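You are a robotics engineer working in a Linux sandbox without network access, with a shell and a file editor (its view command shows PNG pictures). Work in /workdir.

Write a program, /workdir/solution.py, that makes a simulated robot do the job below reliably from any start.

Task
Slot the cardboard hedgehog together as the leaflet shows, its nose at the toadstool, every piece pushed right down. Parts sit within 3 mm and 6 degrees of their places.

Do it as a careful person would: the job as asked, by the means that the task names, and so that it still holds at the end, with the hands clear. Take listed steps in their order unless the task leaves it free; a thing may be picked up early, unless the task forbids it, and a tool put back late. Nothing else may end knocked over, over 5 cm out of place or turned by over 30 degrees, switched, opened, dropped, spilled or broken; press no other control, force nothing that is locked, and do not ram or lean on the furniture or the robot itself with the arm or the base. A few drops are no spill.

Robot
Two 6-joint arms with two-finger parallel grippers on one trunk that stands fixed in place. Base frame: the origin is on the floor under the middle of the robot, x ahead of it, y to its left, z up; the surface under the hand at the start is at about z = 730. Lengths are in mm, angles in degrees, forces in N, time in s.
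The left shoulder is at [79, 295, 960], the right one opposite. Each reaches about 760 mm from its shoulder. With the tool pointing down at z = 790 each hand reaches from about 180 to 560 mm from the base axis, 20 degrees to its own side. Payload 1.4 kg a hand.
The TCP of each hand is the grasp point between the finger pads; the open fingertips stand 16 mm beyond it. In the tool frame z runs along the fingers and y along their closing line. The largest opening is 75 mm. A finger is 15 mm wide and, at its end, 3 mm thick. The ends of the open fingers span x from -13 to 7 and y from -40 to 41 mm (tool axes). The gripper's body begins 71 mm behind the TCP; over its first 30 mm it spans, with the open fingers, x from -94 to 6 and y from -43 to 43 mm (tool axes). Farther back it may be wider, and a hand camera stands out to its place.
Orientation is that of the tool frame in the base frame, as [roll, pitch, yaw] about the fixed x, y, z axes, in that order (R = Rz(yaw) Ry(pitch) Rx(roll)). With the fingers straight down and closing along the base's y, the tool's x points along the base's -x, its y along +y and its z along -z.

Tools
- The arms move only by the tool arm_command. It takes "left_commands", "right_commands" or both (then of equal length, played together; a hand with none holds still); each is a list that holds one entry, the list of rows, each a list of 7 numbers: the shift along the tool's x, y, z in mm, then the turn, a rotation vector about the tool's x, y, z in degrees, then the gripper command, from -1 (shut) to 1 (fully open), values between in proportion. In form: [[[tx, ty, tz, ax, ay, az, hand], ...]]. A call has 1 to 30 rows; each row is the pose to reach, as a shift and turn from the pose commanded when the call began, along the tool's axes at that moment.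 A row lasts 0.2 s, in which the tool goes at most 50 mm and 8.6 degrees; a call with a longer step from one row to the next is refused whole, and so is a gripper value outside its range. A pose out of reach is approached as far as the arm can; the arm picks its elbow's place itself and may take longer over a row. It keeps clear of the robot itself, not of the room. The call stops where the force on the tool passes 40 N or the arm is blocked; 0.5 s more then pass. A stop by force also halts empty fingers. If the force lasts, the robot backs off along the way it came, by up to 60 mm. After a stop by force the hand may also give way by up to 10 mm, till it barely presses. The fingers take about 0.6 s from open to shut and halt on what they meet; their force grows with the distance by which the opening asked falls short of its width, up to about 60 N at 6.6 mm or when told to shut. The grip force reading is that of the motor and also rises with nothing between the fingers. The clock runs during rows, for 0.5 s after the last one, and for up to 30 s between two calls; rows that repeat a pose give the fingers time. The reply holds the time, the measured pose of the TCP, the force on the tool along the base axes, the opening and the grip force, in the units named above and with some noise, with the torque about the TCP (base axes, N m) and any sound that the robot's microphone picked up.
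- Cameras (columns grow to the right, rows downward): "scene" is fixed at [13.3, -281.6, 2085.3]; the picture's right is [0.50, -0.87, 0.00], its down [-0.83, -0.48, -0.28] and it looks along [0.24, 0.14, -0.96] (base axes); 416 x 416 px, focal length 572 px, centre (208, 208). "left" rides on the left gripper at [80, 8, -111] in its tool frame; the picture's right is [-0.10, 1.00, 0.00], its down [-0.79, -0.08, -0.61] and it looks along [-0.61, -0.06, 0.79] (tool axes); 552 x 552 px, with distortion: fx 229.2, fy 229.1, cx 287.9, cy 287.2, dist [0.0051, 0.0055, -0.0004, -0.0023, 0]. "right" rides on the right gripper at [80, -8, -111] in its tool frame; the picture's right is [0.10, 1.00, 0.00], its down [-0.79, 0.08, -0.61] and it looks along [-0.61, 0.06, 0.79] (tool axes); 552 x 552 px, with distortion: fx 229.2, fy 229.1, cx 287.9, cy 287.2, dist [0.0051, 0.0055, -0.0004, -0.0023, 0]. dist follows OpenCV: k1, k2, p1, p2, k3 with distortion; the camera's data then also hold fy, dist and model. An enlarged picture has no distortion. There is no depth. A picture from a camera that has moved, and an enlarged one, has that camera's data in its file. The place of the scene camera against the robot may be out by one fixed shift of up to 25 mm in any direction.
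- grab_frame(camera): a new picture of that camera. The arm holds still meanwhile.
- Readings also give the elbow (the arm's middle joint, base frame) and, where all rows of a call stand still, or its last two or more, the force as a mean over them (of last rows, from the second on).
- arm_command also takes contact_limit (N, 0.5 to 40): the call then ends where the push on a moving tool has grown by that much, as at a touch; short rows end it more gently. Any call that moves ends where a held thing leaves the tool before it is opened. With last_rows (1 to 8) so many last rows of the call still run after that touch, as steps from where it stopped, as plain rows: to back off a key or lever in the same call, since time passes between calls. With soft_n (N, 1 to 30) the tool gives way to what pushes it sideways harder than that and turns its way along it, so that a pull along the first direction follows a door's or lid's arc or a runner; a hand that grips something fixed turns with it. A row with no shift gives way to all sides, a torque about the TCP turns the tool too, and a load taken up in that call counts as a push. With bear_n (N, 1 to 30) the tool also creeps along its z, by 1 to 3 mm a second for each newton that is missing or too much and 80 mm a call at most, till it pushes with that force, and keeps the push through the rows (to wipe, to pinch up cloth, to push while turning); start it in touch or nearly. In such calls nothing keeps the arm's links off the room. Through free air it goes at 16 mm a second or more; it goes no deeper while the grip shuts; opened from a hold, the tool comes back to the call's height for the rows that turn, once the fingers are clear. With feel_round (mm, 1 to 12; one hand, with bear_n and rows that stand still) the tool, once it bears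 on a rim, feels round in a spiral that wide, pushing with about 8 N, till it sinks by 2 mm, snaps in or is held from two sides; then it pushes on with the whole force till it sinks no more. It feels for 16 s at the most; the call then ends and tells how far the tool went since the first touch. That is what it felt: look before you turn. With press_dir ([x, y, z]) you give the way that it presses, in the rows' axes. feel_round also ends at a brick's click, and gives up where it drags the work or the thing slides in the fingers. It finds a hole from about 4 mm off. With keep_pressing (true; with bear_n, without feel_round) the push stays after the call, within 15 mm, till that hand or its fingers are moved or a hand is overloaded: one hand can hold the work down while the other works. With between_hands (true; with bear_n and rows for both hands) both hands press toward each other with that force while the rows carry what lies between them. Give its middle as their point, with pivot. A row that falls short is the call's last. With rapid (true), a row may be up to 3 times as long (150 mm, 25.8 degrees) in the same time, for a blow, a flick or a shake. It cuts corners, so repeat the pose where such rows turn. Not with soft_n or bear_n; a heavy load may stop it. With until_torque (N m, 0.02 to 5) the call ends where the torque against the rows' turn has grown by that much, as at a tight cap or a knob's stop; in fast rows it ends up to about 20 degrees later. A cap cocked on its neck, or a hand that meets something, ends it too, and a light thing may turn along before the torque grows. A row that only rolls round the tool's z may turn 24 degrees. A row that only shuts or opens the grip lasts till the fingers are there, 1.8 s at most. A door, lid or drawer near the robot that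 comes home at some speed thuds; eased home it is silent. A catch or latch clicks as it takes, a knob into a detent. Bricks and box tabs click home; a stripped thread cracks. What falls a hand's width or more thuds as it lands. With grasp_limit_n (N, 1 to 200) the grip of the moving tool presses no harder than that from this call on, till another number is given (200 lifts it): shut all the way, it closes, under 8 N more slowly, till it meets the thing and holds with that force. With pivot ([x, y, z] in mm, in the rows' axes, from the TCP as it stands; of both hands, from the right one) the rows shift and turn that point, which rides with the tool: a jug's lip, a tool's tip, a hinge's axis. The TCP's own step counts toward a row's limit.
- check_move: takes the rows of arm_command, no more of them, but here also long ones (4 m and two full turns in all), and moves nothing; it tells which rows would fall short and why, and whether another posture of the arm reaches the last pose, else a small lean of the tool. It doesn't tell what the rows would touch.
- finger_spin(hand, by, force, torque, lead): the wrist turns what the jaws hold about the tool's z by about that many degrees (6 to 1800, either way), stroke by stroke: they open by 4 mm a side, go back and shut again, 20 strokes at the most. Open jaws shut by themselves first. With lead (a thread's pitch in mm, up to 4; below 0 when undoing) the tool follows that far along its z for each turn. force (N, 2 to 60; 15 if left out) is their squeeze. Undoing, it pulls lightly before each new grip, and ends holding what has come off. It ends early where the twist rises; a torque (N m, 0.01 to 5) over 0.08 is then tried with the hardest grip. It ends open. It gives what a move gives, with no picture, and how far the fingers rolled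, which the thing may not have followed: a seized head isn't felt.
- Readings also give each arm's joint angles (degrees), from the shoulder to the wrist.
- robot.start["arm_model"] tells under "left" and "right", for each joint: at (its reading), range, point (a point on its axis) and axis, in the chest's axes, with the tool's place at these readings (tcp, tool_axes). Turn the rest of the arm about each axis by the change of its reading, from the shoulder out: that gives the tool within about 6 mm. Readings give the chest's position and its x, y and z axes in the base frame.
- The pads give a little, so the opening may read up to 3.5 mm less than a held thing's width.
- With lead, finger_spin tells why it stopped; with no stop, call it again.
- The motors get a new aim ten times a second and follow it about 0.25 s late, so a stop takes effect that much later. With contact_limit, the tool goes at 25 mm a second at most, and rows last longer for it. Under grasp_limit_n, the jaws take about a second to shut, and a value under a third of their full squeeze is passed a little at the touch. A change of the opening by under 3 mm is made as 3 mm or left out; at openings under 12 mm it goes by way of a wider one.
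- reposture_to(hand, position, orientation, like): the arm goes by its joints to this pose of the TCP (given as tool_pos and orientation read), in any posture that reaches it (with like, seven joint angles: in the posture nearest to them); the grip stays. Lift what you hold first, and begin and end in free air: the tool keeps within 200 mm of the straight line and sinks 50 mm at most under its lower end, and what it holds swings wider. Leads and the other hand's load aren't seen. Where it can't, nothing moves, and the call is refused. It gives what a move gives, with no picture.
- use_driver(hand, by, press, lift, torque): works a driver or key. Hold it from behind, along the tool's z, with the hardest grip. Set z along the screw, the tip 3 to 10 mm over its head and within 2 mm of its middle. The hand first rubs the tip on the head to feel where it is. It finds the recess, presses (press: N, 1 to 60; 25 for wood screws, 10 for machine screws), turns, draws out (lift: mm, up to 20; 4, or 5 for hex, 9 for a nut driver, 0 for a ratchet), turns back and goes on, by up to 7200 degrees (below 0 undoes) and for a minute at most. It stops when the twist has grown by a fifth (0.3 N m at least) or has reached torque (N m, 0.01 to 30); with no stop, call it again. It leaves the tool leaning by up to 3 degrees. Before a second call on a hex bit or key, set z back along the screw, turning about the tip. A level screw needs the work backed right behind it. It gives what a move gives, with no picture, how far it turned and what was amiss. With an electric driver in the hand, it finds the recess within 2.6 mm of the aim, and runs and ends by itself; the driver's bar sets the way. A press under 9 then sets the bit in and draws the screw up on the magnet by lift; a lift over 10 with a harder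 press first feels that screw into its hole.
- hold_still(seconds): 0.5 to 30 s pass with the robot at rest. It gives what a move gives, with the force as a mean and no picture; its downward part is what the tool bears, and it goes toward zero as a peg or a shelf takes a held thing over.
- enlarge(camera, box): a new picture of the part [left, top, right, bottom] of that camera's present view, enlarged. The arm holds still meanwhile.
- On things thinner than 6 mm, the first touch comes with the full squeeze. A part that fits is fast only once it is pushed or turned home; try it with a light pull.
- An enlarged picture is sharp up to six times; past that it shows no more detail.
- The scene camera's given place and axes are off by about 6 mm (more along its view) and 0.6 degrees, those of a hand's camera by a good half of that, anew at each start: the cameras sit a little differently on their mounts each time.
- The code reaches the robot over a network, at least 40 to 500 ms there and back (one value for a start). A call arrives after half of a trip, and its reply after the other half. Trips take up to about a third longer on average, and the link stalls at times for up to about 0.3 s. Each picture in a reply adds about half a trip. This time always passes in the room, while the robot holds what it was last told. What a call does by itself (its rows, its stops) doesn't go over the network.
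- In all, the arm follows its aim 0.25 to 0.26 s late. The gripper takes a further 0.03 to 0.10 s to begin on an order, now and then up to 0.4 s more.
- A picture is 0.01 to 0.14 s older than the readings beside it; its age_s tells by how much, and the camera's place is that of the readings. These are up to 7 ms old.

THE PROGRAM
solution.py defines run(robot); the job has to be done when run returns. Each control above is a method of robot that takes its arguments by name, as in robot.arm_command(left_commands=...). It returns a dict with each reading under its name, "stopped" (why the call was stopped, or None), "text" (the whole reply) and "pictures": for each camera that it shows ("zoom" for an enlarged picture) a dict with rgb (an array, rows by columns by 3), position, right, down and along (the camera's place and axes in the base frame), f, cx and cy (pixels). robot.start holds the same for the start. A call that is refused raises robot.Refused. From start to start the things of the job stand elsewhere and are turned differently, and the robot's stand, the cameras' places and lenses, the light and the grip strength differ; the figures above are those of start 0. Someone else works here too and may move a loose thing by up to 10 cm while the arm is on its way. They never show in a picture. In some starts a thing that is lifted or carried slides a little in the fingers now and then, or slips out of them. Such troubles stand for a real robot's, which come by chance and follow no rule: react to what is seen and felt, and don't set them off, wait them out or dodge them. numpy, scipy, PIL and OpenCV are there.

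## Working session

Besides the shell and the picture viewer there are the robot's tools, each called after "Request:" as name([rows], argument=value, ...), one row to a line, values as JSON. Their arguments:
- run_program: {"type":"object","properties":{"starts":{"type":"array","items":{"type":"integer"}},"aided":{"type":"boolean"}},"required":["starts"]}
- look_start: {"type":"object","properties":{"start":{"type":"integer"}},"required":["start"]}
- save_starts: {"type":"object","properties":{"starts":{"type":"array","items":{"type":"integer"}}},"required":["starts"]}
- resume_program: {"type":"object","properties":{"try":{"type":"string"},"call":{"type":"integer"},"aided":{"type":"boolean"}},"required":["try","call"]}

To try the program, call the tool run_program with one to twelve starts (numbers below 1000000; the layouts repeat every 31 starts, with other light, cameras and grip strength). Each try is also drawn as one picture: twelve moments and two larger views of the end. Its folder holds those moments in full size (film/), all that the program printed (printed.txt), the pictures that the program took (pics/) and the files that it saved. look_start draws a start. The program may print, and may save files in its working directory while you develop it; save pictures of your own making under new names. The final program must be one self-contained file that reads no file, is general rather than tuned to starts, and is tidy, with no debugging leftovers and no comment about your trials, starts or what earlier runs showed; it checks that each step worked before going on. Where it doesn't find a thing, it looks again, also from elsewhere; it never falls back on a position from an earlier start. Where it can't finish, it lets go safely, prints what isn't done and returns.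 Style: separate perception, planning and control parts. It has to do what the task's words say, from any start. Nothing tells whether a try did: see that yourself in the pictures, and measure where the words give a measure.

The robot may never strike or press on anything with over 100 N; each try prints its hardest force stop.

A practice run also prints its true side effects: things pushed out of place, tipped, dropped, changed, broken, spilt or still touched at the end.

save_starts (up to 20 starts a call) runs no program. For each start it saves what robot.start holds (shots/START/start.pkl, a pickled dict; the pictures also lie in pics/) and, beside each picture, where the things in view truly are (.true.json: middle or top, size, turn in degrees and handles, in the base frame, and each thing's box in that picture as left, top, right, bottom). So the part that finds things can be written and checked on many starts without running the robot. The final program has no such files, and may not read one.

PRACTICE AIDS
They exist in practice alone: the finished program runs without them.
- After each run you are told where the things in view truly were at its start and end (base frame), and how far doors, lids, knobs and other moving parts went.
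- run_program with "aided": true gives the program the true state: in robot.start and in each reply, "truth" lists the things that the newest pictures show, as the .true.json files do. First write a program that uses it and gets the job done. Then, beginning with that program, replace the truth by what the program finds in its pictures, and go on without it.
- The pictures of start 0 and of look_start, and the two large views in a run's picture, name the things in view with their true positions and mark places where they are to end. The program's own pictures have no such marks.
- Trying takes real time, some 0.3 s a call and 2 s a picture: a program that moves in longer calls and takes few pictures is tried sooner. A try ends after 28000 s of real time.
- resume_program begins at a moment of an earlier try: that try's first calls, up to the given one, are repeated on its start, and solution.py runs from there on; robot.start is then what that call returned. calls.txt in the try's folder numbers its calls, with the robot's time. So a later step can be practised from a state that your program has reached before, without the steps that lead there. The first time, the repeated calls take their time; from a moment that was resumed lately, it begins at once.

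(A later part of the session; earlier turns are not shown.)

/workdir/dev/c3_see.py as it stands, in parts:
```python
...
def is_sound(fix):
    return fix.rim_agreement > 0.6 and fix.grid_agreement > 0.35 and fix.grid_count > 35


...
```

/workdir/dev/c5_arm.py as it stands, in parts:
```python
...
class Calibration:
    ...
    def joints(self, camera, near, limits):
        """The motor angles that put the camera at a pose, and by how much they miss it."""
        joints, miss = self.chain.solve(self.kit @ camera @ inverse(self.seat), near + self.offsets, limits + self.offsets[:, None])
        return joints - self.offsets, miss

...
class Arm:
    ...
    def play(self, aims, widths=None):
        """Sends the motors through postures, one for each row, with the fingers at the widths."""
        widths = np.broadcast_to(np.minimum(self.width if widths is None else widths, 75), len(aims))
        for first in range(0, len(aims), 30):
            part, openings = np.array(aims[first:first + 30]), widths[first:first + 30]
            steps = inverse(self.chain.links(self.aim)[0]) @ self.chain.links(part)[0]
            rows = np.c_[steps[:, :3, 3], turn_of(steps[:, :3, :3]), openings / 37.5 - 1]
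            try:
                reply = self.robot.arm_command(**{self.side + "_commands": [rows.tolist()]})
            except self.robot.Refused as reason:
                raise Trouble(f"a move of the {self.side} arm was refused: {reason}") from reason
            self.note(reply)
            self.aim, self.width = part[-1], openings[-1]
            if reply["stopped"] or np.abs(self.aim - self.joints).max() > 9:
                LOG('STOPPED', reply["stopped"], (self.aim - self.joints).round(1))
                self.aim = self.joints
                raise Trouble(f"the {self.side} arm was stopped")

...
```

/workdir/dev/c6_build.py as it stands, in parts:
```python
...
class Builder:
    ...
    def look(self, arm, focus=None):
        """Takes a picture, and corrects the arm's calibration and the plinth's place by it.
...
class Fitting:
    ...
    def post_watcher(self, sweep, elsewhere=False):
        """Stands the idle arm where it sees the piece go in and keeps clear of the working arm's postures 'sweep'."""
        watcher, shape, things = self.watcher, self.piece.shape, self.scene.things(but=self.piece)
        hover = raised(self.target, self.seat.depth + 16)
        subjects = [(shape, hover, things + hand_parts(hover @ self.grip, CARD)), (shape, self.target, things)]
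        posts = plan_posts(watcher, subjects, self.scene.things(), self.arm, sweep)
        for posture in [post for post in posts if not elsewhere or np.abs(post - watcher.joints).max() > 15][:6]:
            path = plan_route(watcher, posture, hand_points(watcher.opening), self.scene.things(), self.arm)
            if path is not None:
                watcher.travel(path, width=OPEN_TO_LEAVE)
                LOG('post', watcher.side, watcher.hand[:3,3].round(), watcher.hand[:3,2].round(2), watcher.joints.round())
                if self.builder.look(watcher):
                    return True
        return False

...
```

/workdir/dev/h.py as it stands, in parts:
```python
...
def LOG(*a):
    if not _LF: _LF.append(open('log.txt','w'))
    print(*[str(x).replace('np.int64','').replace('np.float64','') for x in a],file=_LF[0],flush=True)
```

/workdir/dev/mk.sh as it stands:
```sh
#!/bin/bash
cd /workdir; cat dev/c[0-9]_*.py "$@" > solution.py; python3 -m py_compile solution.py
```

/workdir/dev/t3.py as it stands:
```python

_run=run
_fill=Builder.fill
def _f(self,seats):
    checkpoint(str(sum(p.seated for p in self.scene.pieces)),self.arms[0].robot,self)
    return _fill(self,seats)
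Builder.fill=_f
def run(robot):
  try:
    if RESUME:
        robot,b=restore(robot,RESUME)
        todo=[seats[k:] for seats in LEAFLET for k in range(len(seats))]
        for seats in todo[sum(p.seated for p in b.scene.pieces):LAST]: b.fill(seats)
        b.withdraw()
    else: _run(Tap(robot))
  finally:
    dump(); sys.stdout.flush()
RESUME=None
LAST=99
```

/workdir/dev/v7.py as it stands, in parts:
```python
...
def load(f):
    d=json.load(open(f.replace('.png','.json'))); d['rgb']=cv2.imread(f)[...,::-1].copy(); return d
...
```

Request:
run_program(starts=[108,102,107,112,99,103,109,105,110,113,123,93])

```text
start 108: the program ran to its end; ended at 789 s after 411 calls; force stops 0; side effects: none; picture: runs/028_start108/film.png
truly, at the start (base frame, mm): leg arch middle [450.0, 210.0, 778.0], turned -90.0 degrees; leg arch middle [450.0, -410.0, 778.0], turned -90.0 degrees; hedgehog flank middle [300.0, -93.0, 773.0], turned -90.0 degrees; hedgehog flank middle [245.0, -93.0, 773.0], turned -90.0 degrees; yellow spiny rib middle [450.0, 120.0, 777.0], turned -90.0 degrees; orange spiny rib middle [450.0, 75.0, 781.0], turned -90.0 degrees; red spiny rib middle [285.0, 165.0, 785.0], turned -90.0 degrees; brown spiny rib middle [285.0, 75.0, 788.0], turned -90.0 degrees; brown spiny rib middle [285.0, -365.0, 788.0], turned -90.0 degrees; red spiny rib middle [285.0, -275.0, 785.0], turned -90.0 degrees; orange spiny rib middle [450.0, -320.0, 781.0], turned -90.0 degrees; yellow spiny rib middle [285.0, -320.0, 777.0], turned -90.0 degrees; ear piece middle [450.0, 165.0, 775.0], turned -90.0 degrees; nose piece middle [450.0, -275.0, 767.0], turned -90.0 degrees; card apple middle [285.0, -410.0, 783.0], turned 0.0 degrees;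 card toadstool middle [285.0, 210.0, 776.0], turned 0.0 degrees
truly, at the end (base frame, mm): leg arch middle [425.0, -54.0, 785.0], turned -90.0 degrees; leg arch middle [425.0, -169.0, 785.0], turned -90.0 degrees; hedgehog flank middle [436.0, -93.0, 813.0], turned -90.0 degrees; hedgehog flank middle [414.0, -93.0, 813.0], turned -90.0 degrees; yellow spiny rib middle [450.0, 120.0, 777.0], turned -90.0 degrees; orange spiny rib middle [450.0, 75.0, 781.0], turned -90.0 degrees; red spiny rib middle [285.0, 165.0, 785.0], turned -90.0 degrees; brown spiny rib middle [281.0, 75.0, 788.0], turned -90.0 degrees; brown spiny rib middle [285.0, -365.0, 788.0], turned -90.0 degrees; red spiny rib middle [285.0, -275.0, 785.0], turned -90.0 degrees; orange spiny rib middle [450.0, -320.0, 781.0], turned -90.0 degrees; yellow spiny rib middle [285.0, -320.0, 777.0], turned -90.0 degrees; ear piece middle [450.0, 165.0, 775.0], turned -90.0 degrees; nose piece middle [450.0, -275.0, 767.0], turned -90.0 degrees; card apple middle [285.0, -410.0, 783.0], turned 0.0 degrees; card toadstool middle [285.0, 210.0, 776.0], turned 0.0 degrees
Trying again, because there is no place to watch from.
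Trying again, because there is no place to watch from.
Trying again, because there is no place to watch from.
Stopped, because there is no place to watch from.
Not fitted: brown rib, brown rib, red rib, red rib, orange rib, orange rib, yellow rib, yellow rib, nose, ears, toadstool, apple

start 102: the program ran to its end; ended at 1500 s after 851 calls; force stops 0; side effects: none; picture: runs/028_start102/film.png
truly, at the start (base frame, mm): leg arch middle [500.0, 260.0, 778.0], turned -90.0 degrees; leg arch middle [500.0, -360.0, 778.0], turned -90.0 degrees; hedgehog flank middle [350.0, -43.0, 773.0], turned -90.0 degrees; hedgehog flank middle [295.0, -43.0, 773.0], turned -90.0 degrees; yellow spiny rib middle [500.0, 170.0, 777.0], turned -90.0 degrees; orange spiny rib middle [500.0, 125.0, 781.0], turned -90.0 degrees; red spiny rib middle [335.0, 215.0, 785.0], turned -90.0 degrees; brown spiny rib middle [335.0, 125.0, 788.0], turned -90.0 degrees; brown spiny rib middle [335.0, -315.0, 788.0], turned -90.0 degrees; red spiny rib middle [335.0, -225.0, 785.0], turned -90.0 degrees; orange spiny rib middle [500.0, -270.0, 781.0], turned -90.0 degrees; yellow spiny rib middle [335.0, -270.0, 777.0], turned -90.0 degrees; ear piece middle [500.0, 215.0, 775.0], turned -90.0 degrees; nose piece middle [500.0, -225.0, 767.0], turned -90.0 degrees; card apple middle [335.0, -360.0, 783.0], turned 0.0 degrees; card toadstool middle [335.0, 260.0, 776.0], turned 0.0 degrees
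truly, at the end (base frame, mm): leg arch middle [475.0, -4.0, 785.0], turned -90.0 degrees; leg arch middle [475.0, -119.0, 785.0], turned -90.0 degrees; hedgehog flank middle [486.0, -43.0, 813.0], turned -90.0 degrees; hedgehog flank middle [464.0, -43.0, 813.0], turned -90.0 degrees; yellow spiny rib middle [475.0, 8.0, 832.0], turned -90.0 degrees; orange spiny rib middle [475.0, -15.0, 836.0], turned -90.0 degrees; red spiny rib middle [475.0, -38.0, 840.0], turned -90.0 degrees; brown spiny rib middle [475.0, -62.0, 844.0], turned -89.0 degrees; brown spiny rib middle [475.0, -84.0, 844.0], turned -89.0 degrees; red spiny rib middle [475.0, -108.0, 840.0], turned -90.0 degrees; orange spiny rib middle [475.0, -130.0, 836.0], turned -90.0 degrees; yellow spiny rib middle [475.0, -154.0, 832.0], turned -90.0 degrees; ear piece middle [474.0, 30.0, 833.0], turned -90.0 degrees; nose piece middle [475.0, 74.0, 814.0], turned -90.0 degrees; card apple middle [316.0, -360.0, 783.0], turned 1.0 degrees; card toadstool middle [428.0, 62.0, 783.0], turned -91.0 degrees
Trying again, because the right arm was stopped.
Trying again, because there is no place to watch from.
Trying again, because there is no place to watch from.
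Trying again, because there is no place to watch from.
Stopped, because there is no place to watch from.
Not fitted: apple

start 107: the program ran to its end; ended at 982 s after 561 calls; force stops 0; side effects: none; picture: runs/028_start107/film.png
truly, at the start (base frame, mm): leg arch middle [550.0, 210.0, 778.0], turned -90.0 degrees; leg arch middle [550.0, -410.0, 778.0], turned -90.0 degrees; hedgehog flank middle [400.0, -93.0, 773.0], turned -90.0 degrees; hedgehog flank middle [345.0, -93.0, 773.0], turned -90.0 degrees; yellow spiny rib middle [550.0, 120.0, 777.0], turned -90.0 degrees; orange spiny rib middle [550.0, 75.0, 781.0], turned -90.0 degrees; red spiny rib middle [385.0, 165.0, 785.0], turned -90.0 degrees; brown spiny rib middle [385.0, 75.0, 788.0], turned -90.0 degrees; brown spiny rib middle [385.0, -365.0, 788.0], turned -90.0 degrees; red spiny rib middle [385.0, -275.0, 785.0], turned -90.0 degrees; orange spiny rib middle [550.0, -320.0, 781.0], turned -90.0 degrees; yellow spiny rib middle [385.0, -320.0, 777.0], turned -90.0 degrees; ear piece middle [550.0, 165.0, 775.0], turned -90.0 degrees; nose piece middle [550.0, -275.0, 767.0], turned -90.0 degrees; card apple middle [385.0, -410.0, 783.0], turned 0.0 degrees; card toadstool middle [385.0, 210.0, 776.0], turned 0.0 degrees
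truly, at the end (base frame, mm): leg arch middle [524.0, -53.0, 785.0], turned -90.0 degrees; leg arch middle [525.0, -168.0, 785.0], turned -90.0 degrees; hedgehog flank middle [535.0, -93.0, 813.0], turned -90.0 degrees; hedgehog flank middle [513.0, -93.0, 813.0], turned -90.0 degrees; yellow spiny rib middle [550.0, 120.0, 777.0], turned -90.0 degrees; orange spiny rib middle [550.0, 75.0, 781.0], turned -90.0 degrees; red spiny rib middle [385.0, 165.0, 785.0], turned -90.0 degrees; brown spiny rib middle [524.0, -111.0, 844.0], turned -90.0 degrees; brown spiny rib middle [383.0, -339.0, 789.0], turned -90.0 degrees; red spiny rib middle [385.0, -275.0, 785.0], turned -90.0 degrees; orange spiny rib middle [550.0, -320.0, 781.0], turned -90.0 degrees; yellow spiny rib middle [385.0, -319.0, 777.0], turned -90.0 degrees; ear piece middle [550.0, 165.0, 775.0], turned -90.0 degrees; nose piece middle [550.0, -275.0, 767.0], turned -90.0 degrees; card apple middle [385.0, -410.0, 783.0], turned 0.0 degrees; card toadstool middle [385.0, 210.0, 776.0], turned 0.0 degrees
Trying again, because there is no place to watch from.
Trying again, because there is no place to watch from.
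Trying again, because there is no place to watch from.
Trying again, because there is no place to watch from.
Trying again, because there is no place to watch from.
Stopped, because no brown rib stands on the mat.
Not fitted: brown rib, red rib, red rib, orange rib, orange rib, yellow rib, yellow rib, nose, ears, toadstool, apple

start 112: the program ran to its end; ended at 1413 s after 1003 calls; force stops 0; side effects: none; picture: runs/028_start112/film.png
truly, at the start (base frame, mm): leg arch middle [550.0, 310.0, 778.0], turned -90.0 degrees; leg arch middle [550.0, -310.0, 778.0], turned -90.0 degrees; hedgehog flank middle [400.0, 7.0, 773.0], turned -90.0 degrees; hedgehog flank middle [345.0, 7.0, 773.0], turned -90.0 degrees; yellow spiny rib middle [550.0, 220.0, 777.0], turned -90.0 degrees; orange spiny rib middle [550.0, 175.0, 781.0], turned -90.0 degrees; red spiny rib middle [385.0, 265.0, 785.0], turned -90.0 degrees; brown spiny rib middle [385.0, 175.0, 788.0], turned -90.0 degrees; brown spiny rib middle [385.0, -265.0, 788.0], turned -90.0 degrees; red spiny rib middle [385.0, -175.0, 785.0], turned -90.0 degrees; orange spiny rib middle [550.0, -220.0, 781.0], turned -90.0 degrees; yellow spiny rib middle [385.0, -220.0, 777.0], turned -90.0 degrees; ear piece middle [550.0, 265.0, 775.0], turned -90.0 degrees; nose piece middle [550.0, -175.0, 767.0], turned -90.0 degrees; card apple middle [385.0, -310.0, 783.0], turned 0.0 degrees; card toadstool middle [385.0, 310.0, 776.0], turned 0.0 degrees
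truly, at the end (base frame, mm): leg arch middle [524.0, 46.0, 785.0], turned -90.0 degrees; leg arch middle [524.0, -69.0, 785.0], turned -90.0 degrees; hedgehog flank middle [513.0, 7.0, 813.0], turned -90.0 degrees; hedgehog flank middle [535.0, 7.0, 813.0], turned -90.0 degrees; yellow spiny rib middle [524.0, 58.0, 832.0], turned -90.0 degrees; orange spiny rib middle [524.0, 35.0, 836.0], turned -90.0 degrees; red spiny rib middle [524.0, 11.0, 840.0], turned -90.0 degrees; brown spiny rib middle [524.0, -12.0, 844.0], turned -90.0 degrees; brown spiny rib middle [524.0, -35.0, 844.0], turned -90.0 degrees; red spiny rib middle [524.0, -58.0, 840.0], turned -90.0 degrees; orange spiny rib middle [524.0, -81.0, 836.0], turned -90.0 degrees; yellow spiny rib middle [524.0, -104.0, 832.0], turned -90.0 degrees; ear piece middle [524.0, 80.0, 833.0], turned -90.0 degrees; nose piece middle [525.0, 124.0, 814.0], turned -89.0 degrees; card apple middle [378.0, -310.0, 783.0], turned 0.0 degrees; card toadstool middle [478.0, 112.0, 783.0], turned -90.0 degrees
Trying again, because there is no place to watch from.
Trying again, because there is no place to watch from.
Trying again, because there is no place to watch from.
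Trying again, because there is no place to watch from.
Trying again, because there is no place to watch from.
Trying again, because there is no place to watch from.
Stopped, because there is no place to watch from.
Not fitted: apple

start 99: the program ran to its end; ended at 682 s after 408 calls; force stops 0; side effects: none; picture: runs/028_start99/film.png
truly, at the start (base frame, mm): leg arch middle [450.0, 260.0, 778.0], turned -90.0 degrees; leg arch middle [450.0, -360.0, 778.0], turned -90.0 degrees; hedgehog flank middle [300.0, -43.0, 773.0], turned -90.0 degrees; hedgehog flank middle [245.0, -43.0, 773.0], turned -90.0 degrees; yellow spiny rib middle [450.0, 170.0, 777.0], turned -90.0 degrees; orange spiny rib middle [450.0, 125.0, 781.0], turned -90.0 degrees; red spiny rib middle [285.0, 215.0, 785.0], turned -90.0 degrees; brown spiny rib middle [285.0, 125.0, 788.0], turned -90.0 degrees; brown spiny rib middle [285.0, -315.0, 788.0], turned -90.0 degrees; red spiny rib middle [285.0, -225.0, 785.0], turned -90.0 degrees; orange spiny rib middle [450.0, -270.0, 781.0], turned -90.0 degrees; yellow spiny rib middle [285.0, -270.0, 777.0], turned -90.0 degrees; ear piece middle [450.0, 215.0, 775.0], turned -90.0 degrees; nose piece middle [450.0, -225.0, 767.0], turned -90.0 degrees; card apple middle [285.0, -360.0, 783.0], turned 0.0 degrees; card toadstool middle [285.0, 260.0, 776.0], turned 0.0 degrees
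truly, at the end (base frame, mm): leg arch middle [425.0, -4.0, 785.0], turned -90.0 degrees; leg arch middle [425.0, -119.0, 785.0], turned -90.0 degrees; hedgehog flank middle [436.0, -43.0, 813.0], turned -90.0 degrees; hedgehog flank middle [414.0, -43.0, 813.0], turned -90.0 degrees; yellow spiny rib middle [450.0, 170.0, 777.0], turned -90.0 degrees; orange spiny rib middle [450.0, 125.0, 781.0], turned -90.0 degrees; red spiny rib middle [285.0, 215.0, 785.0], turned -90.0 degrees; brown spiny rib middle [285.0, 125.0, 788.0], turned -90.0 degrees; brown spiny rib middle [285.0, -315.0, 788.0], turned -90.0 degrees; red spiny rib middle [285.0, -225.0, 785.0], turned -90.0 degrees; orange spiny rib middle [450.0, -270.0, 781.0], turned -90.0 degrees; yellow spiny rib middle [285.0, -270.0, 777.0], turned -90.0 degrees; ear piece middle [450.0, 215.0, 775.0], turned -90.0 degrees; nose piece middle [450.0, -225.0, 767.0], turned -90.0 degrees; card apple middle [285.0, -360.0, 783.0], turned 0.0 degrees; card toadstool middle [285.0, 260.0, 776.0], turned 0.0 degrees
Trying again, because there is no place to watch from.
Trying again, because there is no place to watch from.
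Trying again, because there is no place to watch from.
Stopped, because there is no place to watch from.
Not fitted: brown rib, brown rib, red rib, red rib, orange rib, orange rib, yellow rib, yellow rib, nose, ears, toadstool, apple

start 103: the program ran to its end; ended at 1572 s after 963 calls; force stops 0; side effects: none; picture: runs/028_start103/film.png
truly, at the start (base frame, mm): leg arch middle [500.0, 310.0, 778.0], turned -90.0 degrees; leg arch middle [500.0, -310.0, 778.0], turned -90.0 degrees; hedgehog flank middle [350.0, 7.0, 773.0], turned -90.0 degrees; hedgehog flank middle [295.0, 7.0, 773.0], turned -90.0 degrees; yellow spiny rib middle [500.0, 220.0, 777.0], turned -90.0 degrees; orange spiny rib middle [500.0, 175.0, 781.0], turned -90.0 degrees; red spiny rib middle [335.0, 265.0, 785.0], turned -90.0 degrees; brown spiny rib middle [335.0, 175.0, 788.0], turned -90.0 degrees; brown spiny rib middle [335.0, -265.0, 788.0], turned -90.0 degrees; red spiny rib middle [335.0, -175.0, 785.0], turned -90.0 degrees; orange spiny rib middle [500.0, -220.0, 781.0], turned -90.0 degrees; yellow spiny rib middle [335.0, -220.0, 777.0], turned -90.0 degrees; ear piece middle [500.0, 265.0, 775.0], turned -90.0 degrees; nose piece middle [500.0, -175.0, 767.0], turned -90.0 degrees; card apple middle [335.0, -310.0, 783.0], turned 0.0 degrees; card toadstool middle [335.0, 310.0, 776.0], turned 0.0 degrees
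truly, at the end (base frame, mm): leg arch middle [474.0, 46.0, 785.0], turned -90.0 degrees; leg arch middle [474.0, -69.0, 785.0], turned -90.0 degrees; hedgehog flank middle [463.0, 7.0, 813.0], turned -90.0 degrees; hedgehog flank middle [485.0, 7.0, 813.0], turned -90.0 degrees; yellow spiny rib middle [473.0, 58.0, 832.0], turned -89.0 degrees; orange spiny rib middle [473.0, 35.0, 836.0], turned -90.0 degrees; red spiny rib middle [473.0, 12.0, 840.0], turned -90.0 degrees; brown spiny rib middle [474.0, -11.0, 844.0], turned -90.0 degrees; brown spiny rib middle [474.0, -34.0, 844.0], turned -90.0 degrees; red spiny rib middle [474.0, -57.0, 840.0], turned -90.0 degrees; orange spiny rib middle [474.0, -80.0, 836.0], turned -90.0 degrees; yellow spiny rib middle [475.0, -103.0, 832.0], turned -90.0 degrees; ear piece middle [473.0, 81.0, 833.0], turned -90.0 degrees; nose piece middle [473.0, 124.0, 814.0], turned -90.0 degrees; card apple middle [272.0, -388.0, 732.0], turned -164.0 degrees; card toadstool middle [427.0, 112.0, 783.0], turned -90.0 degrees
Trying again, because there is no place to watch from.
Trying again, because there is no place to watch from.
Trying again, because there is no place to watch from.
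Trying again, because there is no place to watch from.
Trying again, because there is no place to watch from.
Stopped, because there is no place to watch from.
Not fitted: apple

start 109: the program ran to its end; ended at 1505 s after 878 calls; force stops 0; side effects: none; picture: runs/028_start109/film.png
truly, at the start (base frame, mm): leg arch middle [500.0, 160.0, 778.0], turned -90.0 degrees; leg arch middle [500.0, -460.0, 778.0], turned -90.0 degrees; hedgehog flank middle [350.0, -143.0, 773.0], turned -90.0 degrees; hedgehog flank middle [295.0, -143.0, 773.0], turned -90.0 degrees; yellow spiny rib middle [500.0, 70.0, 777.0], turned -90.0 degrees; orange spiny rib middle [500.0, 25.0, 781.0], turned -90.0 degrees; red spiny rib middle [335.0, 115.0, 785.0], turned -90.0 degrees; brown spiny rib middle [335.0, 25.0, 788.0], turned -90.0 degrees; brown spiny rib middle [335.0, -415.0, 788.0], turned -90.0 degrees; red spiny rib middle [335.0, -325.0, 785.0], turned -90.0 degrees; orange spiny rib middle [500.0, -370.0, 781.0], turned -90.0 degrees; yellow spiny rib middle [335.0, -370.0, 777.0], turned -90.0 degrees; ear piece middle [500.0, 115.0, 775.0], turned -90.0 degrees; nose piece middle [500.0, -325.0, 767.0], turned -90.0 degrees; card apple middle [335.0, -460.0, 783.0], turned 0.0 degrees; card toadstool middle [335.0, 160.0, 776.0], turned 0.0 degrees
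truly, at the end (base frame, mm): leg arch middle [475.0, -104.0, 785.0], turned -90.0 degrees; leg arch middle [475.0, -219.0, 785.0], turned -90.0 degrees; hedgehog flank middle [486.0, -143.0, 813.0], turned -90.0 degrees; hedgehog flank middle [464.0, -143.0, 813.0], turned -90.0 degrees; yellow spiny rib middle [475.0, -92.0, 832.0], turned -90.0 degrees; orange spiny rib middle [475.0, -115.0, 836.0], turned -90.0 degrees; red spiny rib middle [475.0, -138.0, 840.0], turned -90.0 degrees; brown spiny rib middle [475.0, -161.0, 844.0], turned -90.0 degrees; brown spiny rib middle [475.0, -184.0, 844.0], turned -90.0 degrees; red spiny rib middle [475.0, -207.0, 840.0], turned -90.0 degrees; orange spiny rib middle [475.0, -230.0, 836.0], turned -90.0 degrees; yellow spiny rib middle [475.0, -253.0, 832.0], turned -90.0 degrees; ear piece middle [475.0, -69.0, 833.0], turned -90.0 degrees; nose piece middle [475.0, -26.0, 814.0], turned -91.0 degrees; card apple middle [338.0, -460.0, 783.0], turned 1.0 degrees; card toadstool middle [429.0, -37.0, 783.0], turned -90.0 degrees
Trying again, because there is no place to watch from.
Trying again, because the fingers missed the nose.
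Trying again, because there is no place to watch from.
Trying again, because there is no place to watch from.
Trying again, because there is no place to watch from.
Stopped, because there is no place to watch from.
Not fitted: apple

start 105: the program ran to its end; ended at 1210 s after 824 calls; force stops 0; side effects: none; picture: runs/028_start105/film.png
truly, at the start (base frame, mm): leg arch middle [500.0, 360.0, 778.0], turned -90.0 degrees; leg arch middle [500.0, -260.0, 778.0], turned -90.0 degrees; hedgehog flank middle [350.0, 57.0, 773.0], turned -90.0 degrees; hedgehog flank middle [295.0, 57.0, 773.0], turned -90.0 degrees; yellow spiny rib middle [500.0, 270.0, 777.0], turned -90.0 degrees; orange spiny rib middle [500.0, 225.0, 781.0], turned -90.0 degrees; red spiny rib middle [335.0, 315.0, 785.0], turned -90.0 degrees; brown spiny rib middle [335.0, 225.0, 788.0], turned -90.0 degrees; brown spiny rib middle [335.0, -215.0, 788.0], turned -90.0 degrees; red spiny rib middle [335.0, -125.0, 785.0], turned -90.0 degrees; orange spiny rib middle [500.0, -170.0, 781.0], turned -90.0 degrees; yellow spiny rib middle [335.0, -170.0, 777.0], turned -90.0 degrees; ear piece middle [500.0, 315.0, 775.0], turned -90.0 degrees; nose piece middle [500.0, -125.0, 767.0], turned -90.0 degrees; card apple middle [335.0, -260.0, 783.0], turned 0.0 degrees; card toadstool middle [335.0, 360.0, 776.0], turned 0.0 degrees
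truly, at the end (base frame, mm): leg arch middle [474.0, 96.0, 785.0], turned -90.0 degrees; leg arch middle [475.0, -19.0, 785.0], turned -90.0 degrees; hedgehog flank middle [486.0, 57.0, 813.0], turned -90.0 degrees; hedgehog flank middle [464.0, 57.0, 813.0], turned -90.0 degrees; yellow spiny rib middle [475.0, 107.0, 832.0], turned -89.0 degrees; orange spiny rib middle [474.0, 84.0, 836.0], turned -90.0 degrees; red spiny rib middle [474.0, 61.0, 840.0], turned -90.0 degrees; brown spiny rib middle [475.0, 16.0, 844.0], turned -90.0 degrees; brown spiny rib middle [475.0, 38.0, 844.0], turned -90.0 degrees; red spiny rib middle [475.0, -8.0, 840.0], turned -90.0 degrees; orange spiny rib middle [475.0, -31.0, 836.0], turned -90.0 degrees; yellow spiny rib middle [475.0, -53.0, 832.0], turned -90.0 degrees; ear piece middle [474.0, 130.0, 833.0], turned -90.0 degrees; nose piece middle [474.0, 174.0, 814.0], turned -90.0 degrees; card apple middle [320.0, -260.0, 783.0], turned 1.0 degrees; card toadstool middle [428.0, 162.0, 783.0], turned 90.0 degrees
Trying again, because there is no place to watch from.
Trying again, because there is no place to watch from.
Trying again, because there is no place to watch from.
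Stopped, because there is no place to watch from.
Not fitted: apple

start 110: the program ran to its end; ended at 251 s after 152 calls; force stops 2, the hardest at 40 N; side effects: hog side is still touched; picture: runs/028_start110/film.png
truly, at the start (base frame, mm): leg arch middle [550.0, 260.0, 778.0], turned -90.0 degrees; leg arch middle [550.0, -360.0, 778.0], turned -90.0 degrees; hedgehog flank middle [400.0, -43.0, 773.0], turned -90.0 degrees; hedgehog flank middle [345.0, -43.0, 773.0], turned -90.0 degrees; yellow spiny rib middle [550.0, 170.0, 777.0], turned -90.0 degrees; orange spiny rib middle [550.0, 125.0, 781.0], turned -90.0 degrees; red spiny rib middle [385.0, 215.0, 785.0], turned -90.0 degrees; brown spiny rib middle [385.0, 125.0, 788.0], turned -90.0 degrees; brown spiny rib middle [385.0, -315.0, 788.0], turned -90.0 degrees; red spiny rib middle [385.0, -225.0, 785.0], turned -90.0 degrees; orange spiny rib middle [550.0, -270.0, 781.0], turned -90.0 degrees; yellow spiny rib middle [385.0, -270.0, 777.0], turned -90.0 degrees; ear piece middle [550.0, 215.0, 775.0], turned -90.0 degrees; nose piece middle [550.0, -225.0, 767.0], turned -90.0 degrees; card apple middle [385.0, -360.0, 783.0], turned 0.0 degrees; card toadstool middle [385.0, 260.0, 776.0], turned 0.0 degrees
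truly, at the end (base frame, mm): leg arch middle [524.0, -4.0, 785.0], turned -90.0 degrees; leg arch middle [525.0, -119.0, 785.0], turned -90.0 degrees; hedgehog flank middle [541.0, -47.0, 843.0], turned -92.0 degrees; hedgehog flank middle [345.0, -43.0, 773.0], turned -90.0 degrees; yellow spiny rib middle [550.0, 170.0, 777.0], turned -90.0 degrees; orange spiny rib middle [550.0, 125.0, 781.0], turned -90.0 degrees; red spiny rib middle [385.0, 215.0, 785.0], turned -90.0 degrees; brown spiny rib middle [385.0, 125.0, 788.0], turned -90.0 degrees; brown spiny rib middle [385.0, -315.0, 788.0], turned -90.0 degrees; red spiny rib middle [385.0, -225.0, 785.0], turned -90.0 degrees; orange spiny rib middle [550.0, -270.0, 781.0], turned -90.0 degrees; yellow spiny rib middle [385.0, -270.0, 777.0], turned -90.0 degrees; ear piece middle [550.0, 215.0, 775.0], turned -90.0 degrees; nose piece middle [550.0, -225.0, 767.0], turned -90.0 degrees; card apple middle [385.0, -360.0, 783.0], turned 0.0 degrees; card toadstool middle [385.0, 260.0, 776.0], turned 0.0 degrees
Stopped, because the right arm was stopped.
The hands are not parked, because the right arm was stopped.
Not fitted: flank, flank, brown rib, brown rib, red rib, red rib, orange rib, orange rib, yellow rib, yellow rib, nose, ears, toadstool, apple

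start 113: the program ran to its end; ended at 680 s after 399 calls; force stops 0; side effects: none; picture: runs/028_start113/film.png
truly, at the start (base frame, mm): leg arch middle [500.0, 210.0, 778.0], turned -90.0 degrees; leg arch middle [500.0, -410.0, 778.0], turned -90.0 degrees; hedgehog flank middle [350.0, -93.0, 773.0], turned -90.0 degrees; hedgehog flank middle [295.0, -93.0, 773.0], turned -90.0 degrees; yellow spiny rib middle [500.0, 120.0, 777.0], turned -90.0 degrees; orange spiny rib middle [500.0, 75.0, 781.0], turned -90.0 degrees; red spiny rib middle [335.0, 165.0, 785.0], turned -90.0 degrees; brown spiny rib middle [335.0, 75.0, 788.0], turned -90.0 degrees; brown spiny rib middle [335.0, -365.0, 788.0], turned -90.0 degrees; red spiny rib middle [335.0, -275.0, 785.0], turned -90.0 degrees; orange spiny rib middle [500.0, -320.0, 781.0], turned -90.0 degrees; yellow spiny rib middle [335.0, -320.0, 777.0], turned -90.0 degrees; ear piece middle [500.0, 165.0, 775.0], turned -90.0 degrees; nose piece middle [500.0, -275.0, 767.0], turned -90.0 degrees; card apple middle [335.0, -410.0, 783.0], turned 0.0 degrees; card toadstool middle [335.0, 210.0, 776.0], turned 0.0 degrees
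truly, at the end (base frame, mm): leg arch middle [475.0, -54.0, 785.0], turned -90.0 degrees; leg arch middle [475.0, -169.0, 785.0], turned -90.0 degrees; hedgehog flank middle [464.0, -93.0, 813.0], turned -90.0 degrees; hedgehog flank middle [486.0, -92.0, 813.0], turned -90.0 degrees; yellow spiny rib middle [500.0, 120.0, 777.0], turned -90.0 degrees; orange spiny rib middle [500.0, 75.0, 781.0], turned -90.0 degrees; red spiny rib middle [335.0, 165.0, 785.0], turned -90.0 degrees; brown spiny rib middle [333.0, 75.0, 788.0], turned -90.0 degrees; brown spiny rib middle [335.0, -365.0, 788.0], turned -90.0 degrees; red spiny rib middle [335.0, -275.0, 785.0], turned -90.0 degrees; orange spiny rib middle [500.0, -320.0, 781.0], turned -90.0 degrees; yellow spiny rib middle [335.0, -320.0, 777.0], turned -90.0 degrees; ear piece middle [500.0, 165.0, 775.0], turned -90.0 degrees; nose piece middle [500.0, -275.0, 767.0], turned -90.0 degrees; card apple middle [335.0, -410.0, 783.0], turned 0.0 degrees; hedgehog board middle [415.0, -100.0, 747.0], turned -90.0 degrees
Trying again, because there is no place to watch from.
Trying again, because there is no place to watch from.
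Trying again, because there is no place to watch from.
Stopped, because there is no place to watch from.
Not fitted: brown rib, brown rib, red rib, red rib, orange rib, orange rib, yellow rib, yellow rib, nose, ears, toadstool, apple

start 123: the program ran to its end; ended at 887 s after 482 calls; force stops 0; side effects: none; picture: runs/028_start123/film.png
truly, at the start (base frame, mm): leg arch middle [450.0, 360.0, 778.0], turned -90.0 degrees; leg arch middle [450.0, -260.0, 778.0], turned -90.0 degrees; hedgehog flank middle [300.0, 57.0, 773.0], turned -90.0 degrees; hedgehog flank middle [245.0, 57.0, 773.0], turned -90.0 degrees; yellow spiny rib middle [450.0, 270.0, 777.0], turned -90.0 degrees; orange spiny rib middle [450.0, 225.0, 781.0], turned -90.0 degrees; red spiny rib middle [285.0, 315.0, 785.0], turned -90.0 degrees; brown spiny rib middle [285.0, 225.0, 788.0], turned -90.0 degrees; brown spiny rib middle [285.0, -215.0, 788.0], turned -90.0 degrees; red spiny rib middle [285.0, -125.0, 785.0], turned -90.0 degrees; orange spiny rib middle [450.0, -170.0, 781.0], turned -90.0 degrees; yellow spiny rib middle [285.0, -170.0, 777.0], turned -90.0 degrees; ear piece middle [450.0, 315.0, 775.0], turned -90.0 degrees; nose piece middle [450.0, -125.0, 767.0], turned -90.0 degrees; card apple middle [285.0, -260.0, 783.0], turned 0.0 degrees; card toadstool middle [285.0, 360.0, 776.0], turned 0.0 degrees
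truly, at the end (base frame, mm): leg arch middle [425.0, 96.0, 785.0], turned -90.0 degrees; leg arch middle [425.0, -19.0, 785.0], turned -90.0 degrees; hedgehog flank middle [437.0, 57.0, 813.0], turned -90.0 degrees; hedgehog flank middle [415.0, 57.0, 813.0], turned -90.0 degrees; yellow spiny rib middle [450.0, 270.0, 777.0], turned -90.0 degrees; orange spiny rib middle [450.0, 225.0, 781.0], turned -90.0 degrees; red spiny rib middle [285.0, 315.0, 785.0], turned -90.0 degrees; brown spiny rib middle [425.0, 39.0, 844.0], turned -90.0 degrees; brown spiny rib middle [281.0, -215.0, 788.0], turned -90.0 degrees; red spiny rib middle [285.0, -125.0, 785.0], turned -90.0 degrees; orange spiny rib middle [450.0, -170.0, 781.0], turned -90.0 degrees; yellow spiny rib middle [285.0, -170.0, 777.0], turned -90.0 degrees; ear piece middle [450.0, 315.0, 775.0], turned -90.0 degrees; nose piece middle [450.0, -125.0, 767.0], turned -90.0 degrees; card apple middle [285.0, -260.0, 783.0], turned 0.0 degrees; card toadstool middle [285.0, 360.0, 776.0], turned 0.0 degrees
Trying again, because there is no place to watch from.
Trying again, because there is no place to watch from.
Trying again, because there is no place to watch from.
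Stopped, because there is no place to watch from.
Not fitted: brown rib, red rib, red rib, orange rib, orange rib, yellow rib, yellow rib, nose, ears, toadstool, apple

start 93: the program ran to its end; ended at 702 s after 401 calls; force stops 0; side effects: none; picture: runs/028_start93/film.png
truly, at the start (base frame, mm): leg arch middle [450.0, 210.0, 778.0], turned -90.0 degrees; leg arch middle [450.0, -410.0, 778.0], turned -90.0 degrees; hedgehog flank middle [300.0, -93.0, 773.0], turned -90.0 degrees; hedgehog flank middle [245.0, -93.0, 773.0], turned -90.0 degrees; yellow spiny rib middle [450.0, 120.0, 777.0], turned -90.0 degrees; orange spiny rib middle [450.0, 75.0, 781.0], turned -90.0 degrees; red spiny rib middle [285.0, 165.0, 785.0], turned -90.0 degrees; brown spiny rib middle [285.0, 75.0, 788.0], turned -90.0 degrees; brown spiny rib middle [285.0, -365.0, 788.0], turned -90.0 degrees; red spiny rib middle [285.0, -275.0, 785.0], turned -90.0 degrees; orange spiny rib middle [450.0, -320.0, 781.0], turned -90.0 degrees; yellow spiny rib middle [285.0, -320.0, 777.0], turned -90.0 degrees; ear piece middle [450.0, 165.0, 775.0], turned -90.0 degrees; nose piece middle [450.0, -275.0, 767.0], turned -90.0 degrees; card apple middle [285.0, -410.0, 783.0], turned 0.0 degrees; card toadstool middle [285.0, 210.0, 776.0], turned 0.0 degrees
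truly, at the end (base frame, mm): leg arch middle [425.0, -54.0, 785.0], turned -90.0 degrees; leg arch middle [425.0, -169.0, 785.0], turned -90.0 degrees; hedgehog flank middle [413.0, -92.0, 813.0], turned -90.0 degrees; hedgehog flank middle [435.0, -93.0, 813.0], turned -90.0 degrees; yellow spiny rib middle [450.0, 120.0, 777.0], turned -90.0 degrees; orange spiny rib middle [450.0, 75.0, 781.0], turned -90.0 degrees; red spiny rib middle [285.0, 165.0, 785.0], turned -90.0 degrees; brown spiny rib middle [283.0, 75.0, 788.0], turned -90.0 degrees; brown spiny rib middle [285.0, -365.0, 788.0], turned -90.0 degrees; red spiny rib middle [285.0, -275.0, 785.0], turned -90.0 degrees; orange spiny rib middle [450.0, -320.0, 781.0], turned -90.0 degrees; yellow spiny rib middle [285.0, -320.0, 777.0], turned -90.0 degrees; ear piece middle [450.0, 165.0, 775.0], turned -90.0 degrees; nose piece middle [450.0, -275.0, 767.0], turned -90.0 degrees; card apple middle [285.0, -410.0, 783.0], turned 0.0 degrees; card toadstool middle [285.0, 210.0, 776.0], turned 0.0 degrees
Trying again, because there is no place to watch from.
Trying again, because there is no place to watch from.
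Trying again, because there is no place to watch from.
Stopped, because there is no place to watch from.
Not fitted: brown rib, brown rib, red rib, red rib, orange rib, orange rib, yellow rib, yellow rib, nose, ears, toadstool, apple
```

```bash
cd /workdir; grep -n -A14 "===== brown" runs/028_start99/log.txt | cut -c1-190 | head -40; ls runs/028_start99
```

```text
151:===== brown rib right 19.3 [-2.  0. 44.] [-0.17  0.   -0.98]
152-right look [ 0.  -0.6 -2.3 -0.3 -0.3  0. ] doubt 7.4 3.2 93 627 1.0 0.84 [10.1  0.3 -0. ]
153-measure brown rib [ 0.   0.2  0.2  0.1 -0.2 -0.1] [0.64] [([-0.4, -1.1, 0.1], [0.2]), ([0.0, 3.0, 0.0], [0.0]), ([-0.0, -6.0, -0.0], [0.0]), ([0.0, 4.6, -0.0], [0.46])]
154-right look [-0.2 -0.   0.3 -0.   0.  -0.1] doubt 3.4 0.5 60 477 1.0 0.8 [10.   0.3 -0. ]
155-right look [-0.7  0.1 -0.1  0.  -0.   0.1] doubt 3.1 0.7 61 481 1.0 0.86 [10.   0.3 -0. ]
156-took [ 0.5  0.1 -1.7  0.  -0.  -0. ] 4.5 [1.1, 0.4, 1.2]
157-post left [-31. 136. 291.] [ 0.18 -0.66 -0.73] [ 24.   7.  89.  55.  59. -40.]
158-   again [((118), (19), (1.0), (0.89)), ((102), (19), (1.0), (0.89)), ((116), (19), (0.15), (0.89))]
159-left look UNSOUND 4.6
160-post left [-66. 120. 293.] [ 0.34 -0.59 -0.73] [ 32.  -4. 101.  44.  72. -19.]
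161-   again [((126), (20), (1.0), (0.83)), ((126), (22), (1.0), (0.79)), ((125), (20), (1.0), (0.83))]
162-left look UNSOUND 3.6
163-post left [ 10. 142. 292.] [ 0.   -0.68 -0.73] [ 19.  24.  66.  75.  51. -63.]
164-   again [((118), (12), (1.0), (1.0)), ((104), (4), (1.0), (0.35)), ((155), (13), (1.0), (1.0))]
165-left look UNSOUND 6.2
--
200:===== brown rib right 19.3 [-2.  0. 44.] [-0.17  0.   -0.98]
201-right look [ 0.9 -1.1 -2.2 -0.3  0.2 -0. ] doubt 7.2 3.5 91 619 1.0 0.83 [10.   0.2 -0. ]
202-measure brown rib [ 0.   0.3  0.2  0.  -0.1 -0.1] [0.62] [([2.9, -2.5, -0.1], [0.19]), ([0.0, 3.0, 0.0], [0.0]), ([-1.2, -7.1, 0.1], [0.2]), ([-3.6, 5.0, 0.0], [0.35])]
203-right look [-0.2  0.1 -0.  -0.   0.   0.1] doubt 3.4 0.3 61 488 1.0 0.82 [10.   0.2 -0. ]
204-right look [-0.2 -0.1 -0.2 -0.1 -0.   0. ] doubt 3.1 0.5 61 473 1.0 0.83 [10.   0.2 -0. ]
205-took [-0.6  0.6 -2.7  0.3 -0.1  0.1] 4.5 [0.2, 0.6, 0.1]
206-post left [-30. 136. 291.] [ 0.18 -0.66 -0.73] [ 24.   7.  89.  55.  59. -40.]
207-   again [((118), (21), (1.0), (0.94)), ((103), (19), (1.0), (0.87)), ((142), (14), (1.0), (0.27))]
208-left look UNSOUND 7.6
209-post left [-66. 121. 292.] [ 0.34 -0.59 -0.73] [ 32.  -4. 102.  44.  72. -19.]
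210-   again [((127), (23), (1.0), (0.68)), ((128), (27), (1.0), (0.71)), ((126), (22), (1.0), (0.64))]
211-left look UNSOUND 6.7
212-post left [  9. 141. 291.] [-0.   -0.68 -0.73] [ 20.  24.  66.  75.  52. -63.]
213-   again [((121), (16), (1.0), (0.75)), ((106), (4), (1.0), (0.3)), ((159), (13), (1.0), (0.24))]
214-left look UNSOUND 8.7
--
250:===== brown rib right 19.3 [-2.  0. 44.] [-0.17  0.   -0.98]
251-right look [ 1.2 -1.1 -2.2 -0.3  0.2  0.1] doubt 7.3 3.5 92 618 1.0 0.83 [10.   0.2 -0. ]
252-measure brown rib [ 0.   0.2  0.1 -0.  -0.2 -0.1] [0.63] [([-2.0, -0.5, 0.2], [0.19]), ([0.0, 3.0, 0.0], [0.0]), ([-1.3, -6.0, 0.1], [0.28]), ([-0.6, 4.6, 0.0], [0.38])]
253-right look [ 0.2  0.2  0.2 -0.1  0.  -0.1] doubt 3.4 0.3 62 497 1.0 0.83 [10.   0.2 -0. ]
254-right look [-0.4 -0.2 -0.3  0.  -0.   0.1] doubt 3.1 0.3 61 476 1.0 0.85 [ 9.9  0.2 -0. ]
255-took [ 0.6  0.3 -3.4  0.3 -0.  -0.1] 4.5 [0.0, -0.2, 0.8]
256-post left [-28. 136. 291.] [ 0.18 -0.66 -0.73] [ 24.   7.  89.  55.  59. -41.]
257-   again [((118), (20), (1.0), (0.87)), ((102), (21), (1.0), (0.88)), ((140), (16), (1.0), (0.27))]
calls.txt
ck_0.pkl
ck_1.pkl
ck_2.pkl
ck_3.pkl
ck_4.pkl
film
film.png
log.txt
out.pkl
pics
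printed.txt
solution.py
```

```bash
cd /workdir; grep -n -A60 "===== flank" runs/028_start110/log.txt | cut -c1-210 | head -70
```

```text
97:===== flank right 22.1 [-1.  0. 21.] [ 0.26  0.   -0.97]
98-post left [-20. 155. 259.] [ 0.18 -0.66 -0.73] [ 16.  27.  68.  57.  53. -48.]
99-left look [ 0.2 -1.6  0.6 -0.   0.  -0.1] doubt 5.6 2.0 191 88 1.0 0.75 [ 9.7  0.1 -0. ]
100-right look [ 3.2  1.9 -0.1  0.1  0.4 -0.3] doubt 9.2 3.2 116 191 1.0 0.68 [9.8 0.1 0. ]
101-measure flank [-0.1  5.  -0.2 -0.1  0.2  0. ] [0.56] [([-0.5, -0.0, -0.0], [0.31]), ([0.0, 0.5, 0.0], [0.37]), ([-0.2, -6.0, 0.0], [0.35])]
102-right look [ 1.5  0.5 -0.1  0.1 -0.   0.1] doubt 3.7 1.7 65 148 1.0 0.82 [9.8 0.1 0. ]
103-right look [-0.   0.6 -0.3 -0.1 -0.1  0.1] doubt 3.2 0.6 71 161 1.0 0.9 [9.7 0.2 0.1]
104-took [-0.2  0.3 -2.  -0.3  0.1  0.2] 4.2 [0.4, 1.6, 0.7]
105-left look [ 0.2  0.5 -0.  -0.  -0.   0. ] doubt 3.0 0.5 166 292 1.0 0.87 [ 9.7  0.1 -0. ]
106-   again [((1), (112), (0.05), (0.13)), ((136), (286), (0.67), (0.61)), ((108), (295), (0.99), (0.63))]
107-right look [-14.3 -27.1 -11.7  -1.4   1.8   0. ] doubt 6.0 43.1 136 286 0.67 0.61 [ 9.6  0.1 -0. ]
108-  at [-24.1  21.   33.1   1.5  -0.1   0.7] [-8.5, -3.7, -1.4]
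109-measure flank [ 0.2  0.1  0.1 -0.1 -0.3 -0.1] [0.06 0.68] []
110-   again [((63), (94), (0.46), (0.11)), ((106), (221), (1.0), (0.73)), ((157), (237), (1.0), (0.45))]
111-right look [ 3.  21.3  4.5  0.6 -1.1  0. ] doubt 3.0 25.9 106 221 1.0 0.73 [9.7 0.1 0. ]
112-  at [-1.6 15.7 38.5  0.3 -0.7  0.7] [-8.5, -3.7, -1.4]
113-measure flank [-0.3  0.1  0.5  0.3  0.2 -0.2] [0.68 0.54] []
114-  glided [ 0.  0. 28.] [-0.2 -0.7 28.9 -0.2  0.1  0. ] [-2.6, -1.3, 0.0]
115-  glided [ 0.  0. 28.] [-0.2 -1.  28.1 -0.1  0.   0. ] [-1.3, 0.1, 0.7]
116-  glided [ 0.  0. 28.] [ 0.3  0.2 26.   0.1  0.2  0. ] [6.2, 4.1, 0.5]
117-right look [-5.7 -4.3  3.5  0.6 -0.4 -0.1] doubt 3.3 6.2 116 255 0.83 0.65 [9.7 0.1 0. ]
118-  at [-2.7  4.8 30.7 -0.3 -0.3 -0.1] [6.2, 4.1, 0.5]
119-  glided [ 0.  0. 28.] [-1.8  1.4 31.4 -0.4 -0.1 -0. ] [-8.0, -5.1, -1.1]
120-  glided [ 0.  0. 28.] [ 2.6 -3.3 27.8 -0.8 -0.7 -0. ] [-8.3, -4.0, -1.8]
121-  glided [ 0.  0. 28.] [ 1.8 -4.1 19.9 -0.3 -0.1 -0. ] [4.7, 2.3, 0.7]
122-   again [((0), (65), (0.04), (0.17)), ((141), (254), (1.0), (0.68)), ((132), (141), (1.0), (0.1))]
123-right look [-9.4 -4.1 -1.7  0.1 -0.3  0. ] doubt 3.3 8.9 141 254 1.0 0.68 [9.7 0.1 0. ]
124-  at [-2.1  4.7 18.3 -0.7 -0.2 -0. ] [4.7, 2.3, 0.7]
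125-MISHAP the right arm can't reach far enough
126-STOPPED stopped in row 4 (right hand): the force on the tool passed its limit at 40 N (the readings are from after the stop); the commanded pose is now the measured one [ 0.1  2.6 -9.7  9.3 -0.1 -0.2]
127-STOPPED stopped in row 6 (right hand): the force on the tool passed its limit at 40 N (the readings are from after the stop); the commanded pose is now the measured one [-24.6 -60.2  69.3   0.2  10.1  56. ]
```

View /workdir/runs/028_start110/film.png

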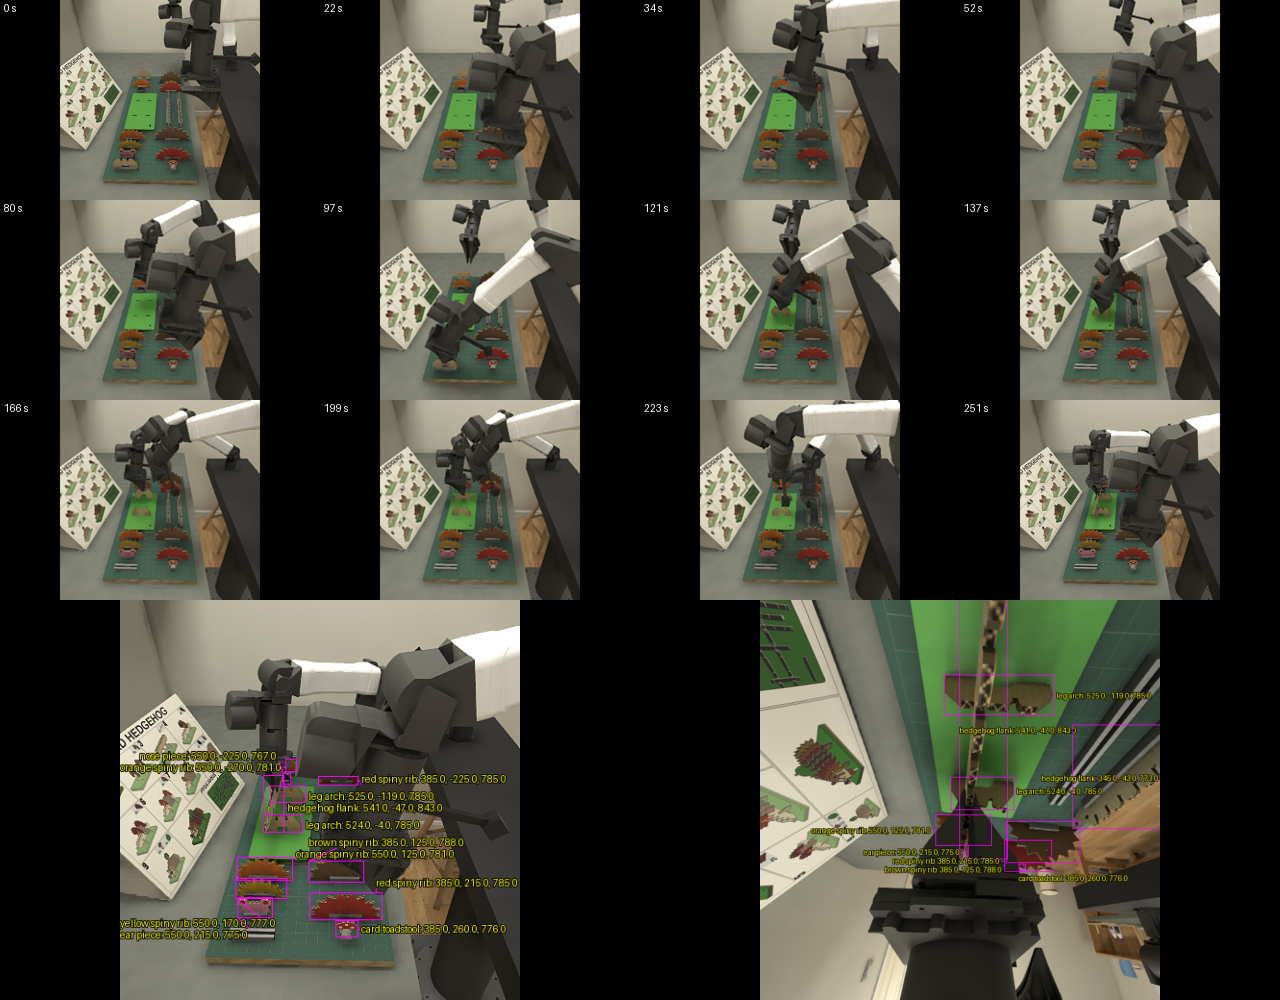

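```bash
cd /workdir; tail -32 runs/028_start110/calls.txt | cut -c1-230; ls runs/028_start110/pics | tail -12
```

```text
121 206.1 s enlarge
122 206.5 s enlarge
123 210.0 s arm_command
124 210.2 s grab_frame
125 215.7 s arm_command
126 215.9 s grab_frame
127 216.4 s enlarge
128 218.7 s arm_command
129 218.9 s grab_frame
130 220.6 s arm_command
131 223.3 s arm_command
132 223.6 s grab_frame
133 226.3 s arm_command
134 229.3 s arm_command
135 229.5 s enlarge
136 229.9 s grab_frame
137 230.6 s enlarge
138 230.9 s enlarge
139 231.4 s grab_frame
140 232.1 s enlarge
141 232.4 s enlarge
142 235.1 s arm_command
143 236.2 s arm_command
144 237.3 s arm_command
145 237.6 s grab_frame
146 239.3 s arm_command
147 240.6 s arm_command
148 241.9 s arm_command
149 242.1 s grab_frame
150 244.1 s arm_command
151 249.0 s arm_command
152 250.9 s arm_command
164_zoom.json
164_zoom.png
165_right.json
165_right.png
166_zoom.json
166_zoom.png
167_zoom.json
167_zoom.png
172_right.json
172_right.png
176_right.json
176_right.png
```

```bash
cd /workdir; grep CK runs/028_start110/log.txt; python3 - <<'E'
import pickle
s=pickle.load(open('/workdir/shots/17/start.pkl','rb'))
print(s['arm_model']['right']['range'])
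E
python3 - <<'E'
s=open('/workdir/dev/c5_arm.py').read()
s=s.replace('''            self.aim, self.width = part[-1], openings[-1]
''','''            self.aim, self.width = part[-1], openings[-1]
            LOG('     J', self.side[0], len(part), self.joints.round(1), (self.aim - self.joints).round(1), np.round(self.force))
''')
open('/workdir/dev/c5_arm.py','w').write(s)
s=open('/workdir/dev/c3_see.py').read()
s=s.replace("fix.grid_count > 35","fix.grid_count + fix.rim_count / 3 > 35")
open('/workdir/dev/c3_see.py','w').write(s)
s=open('/workdir/dev/c6_build.py').read()
s=s.replace('''                if self.builder.look(watcher):
                    return True
''','''                self.builder.look(watcher)
                return True
''')
open('/workdir/dev/c6_build.py','w').write(s)
E
cat > dev/res.sh <<'E'
#!/bin/bash
# usage: res.sh run ck last
cd /workdir; dev/mk.sh dev/h.py dev/t3.py; echo "RESUME='/workdir/runs/$1/ck_$2.pkl'; LAST=$3" >> solution.py; grep "CK $2 " runs/$1/log.txt
E
chmod +x dev/res.sh; dev/res.sh 028_start110 2 3
```

```text
CK 0 call 44
CK 1 call 78
CK 2 call 122
[[-148.0, 173.0], [-88.0, 118.0], [0.0, 0.0], [2.0, 175.0], [-88.0, 88.0], [2.0, 178.0], [-118.0, 118.0]]
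CK 2 call 122
```

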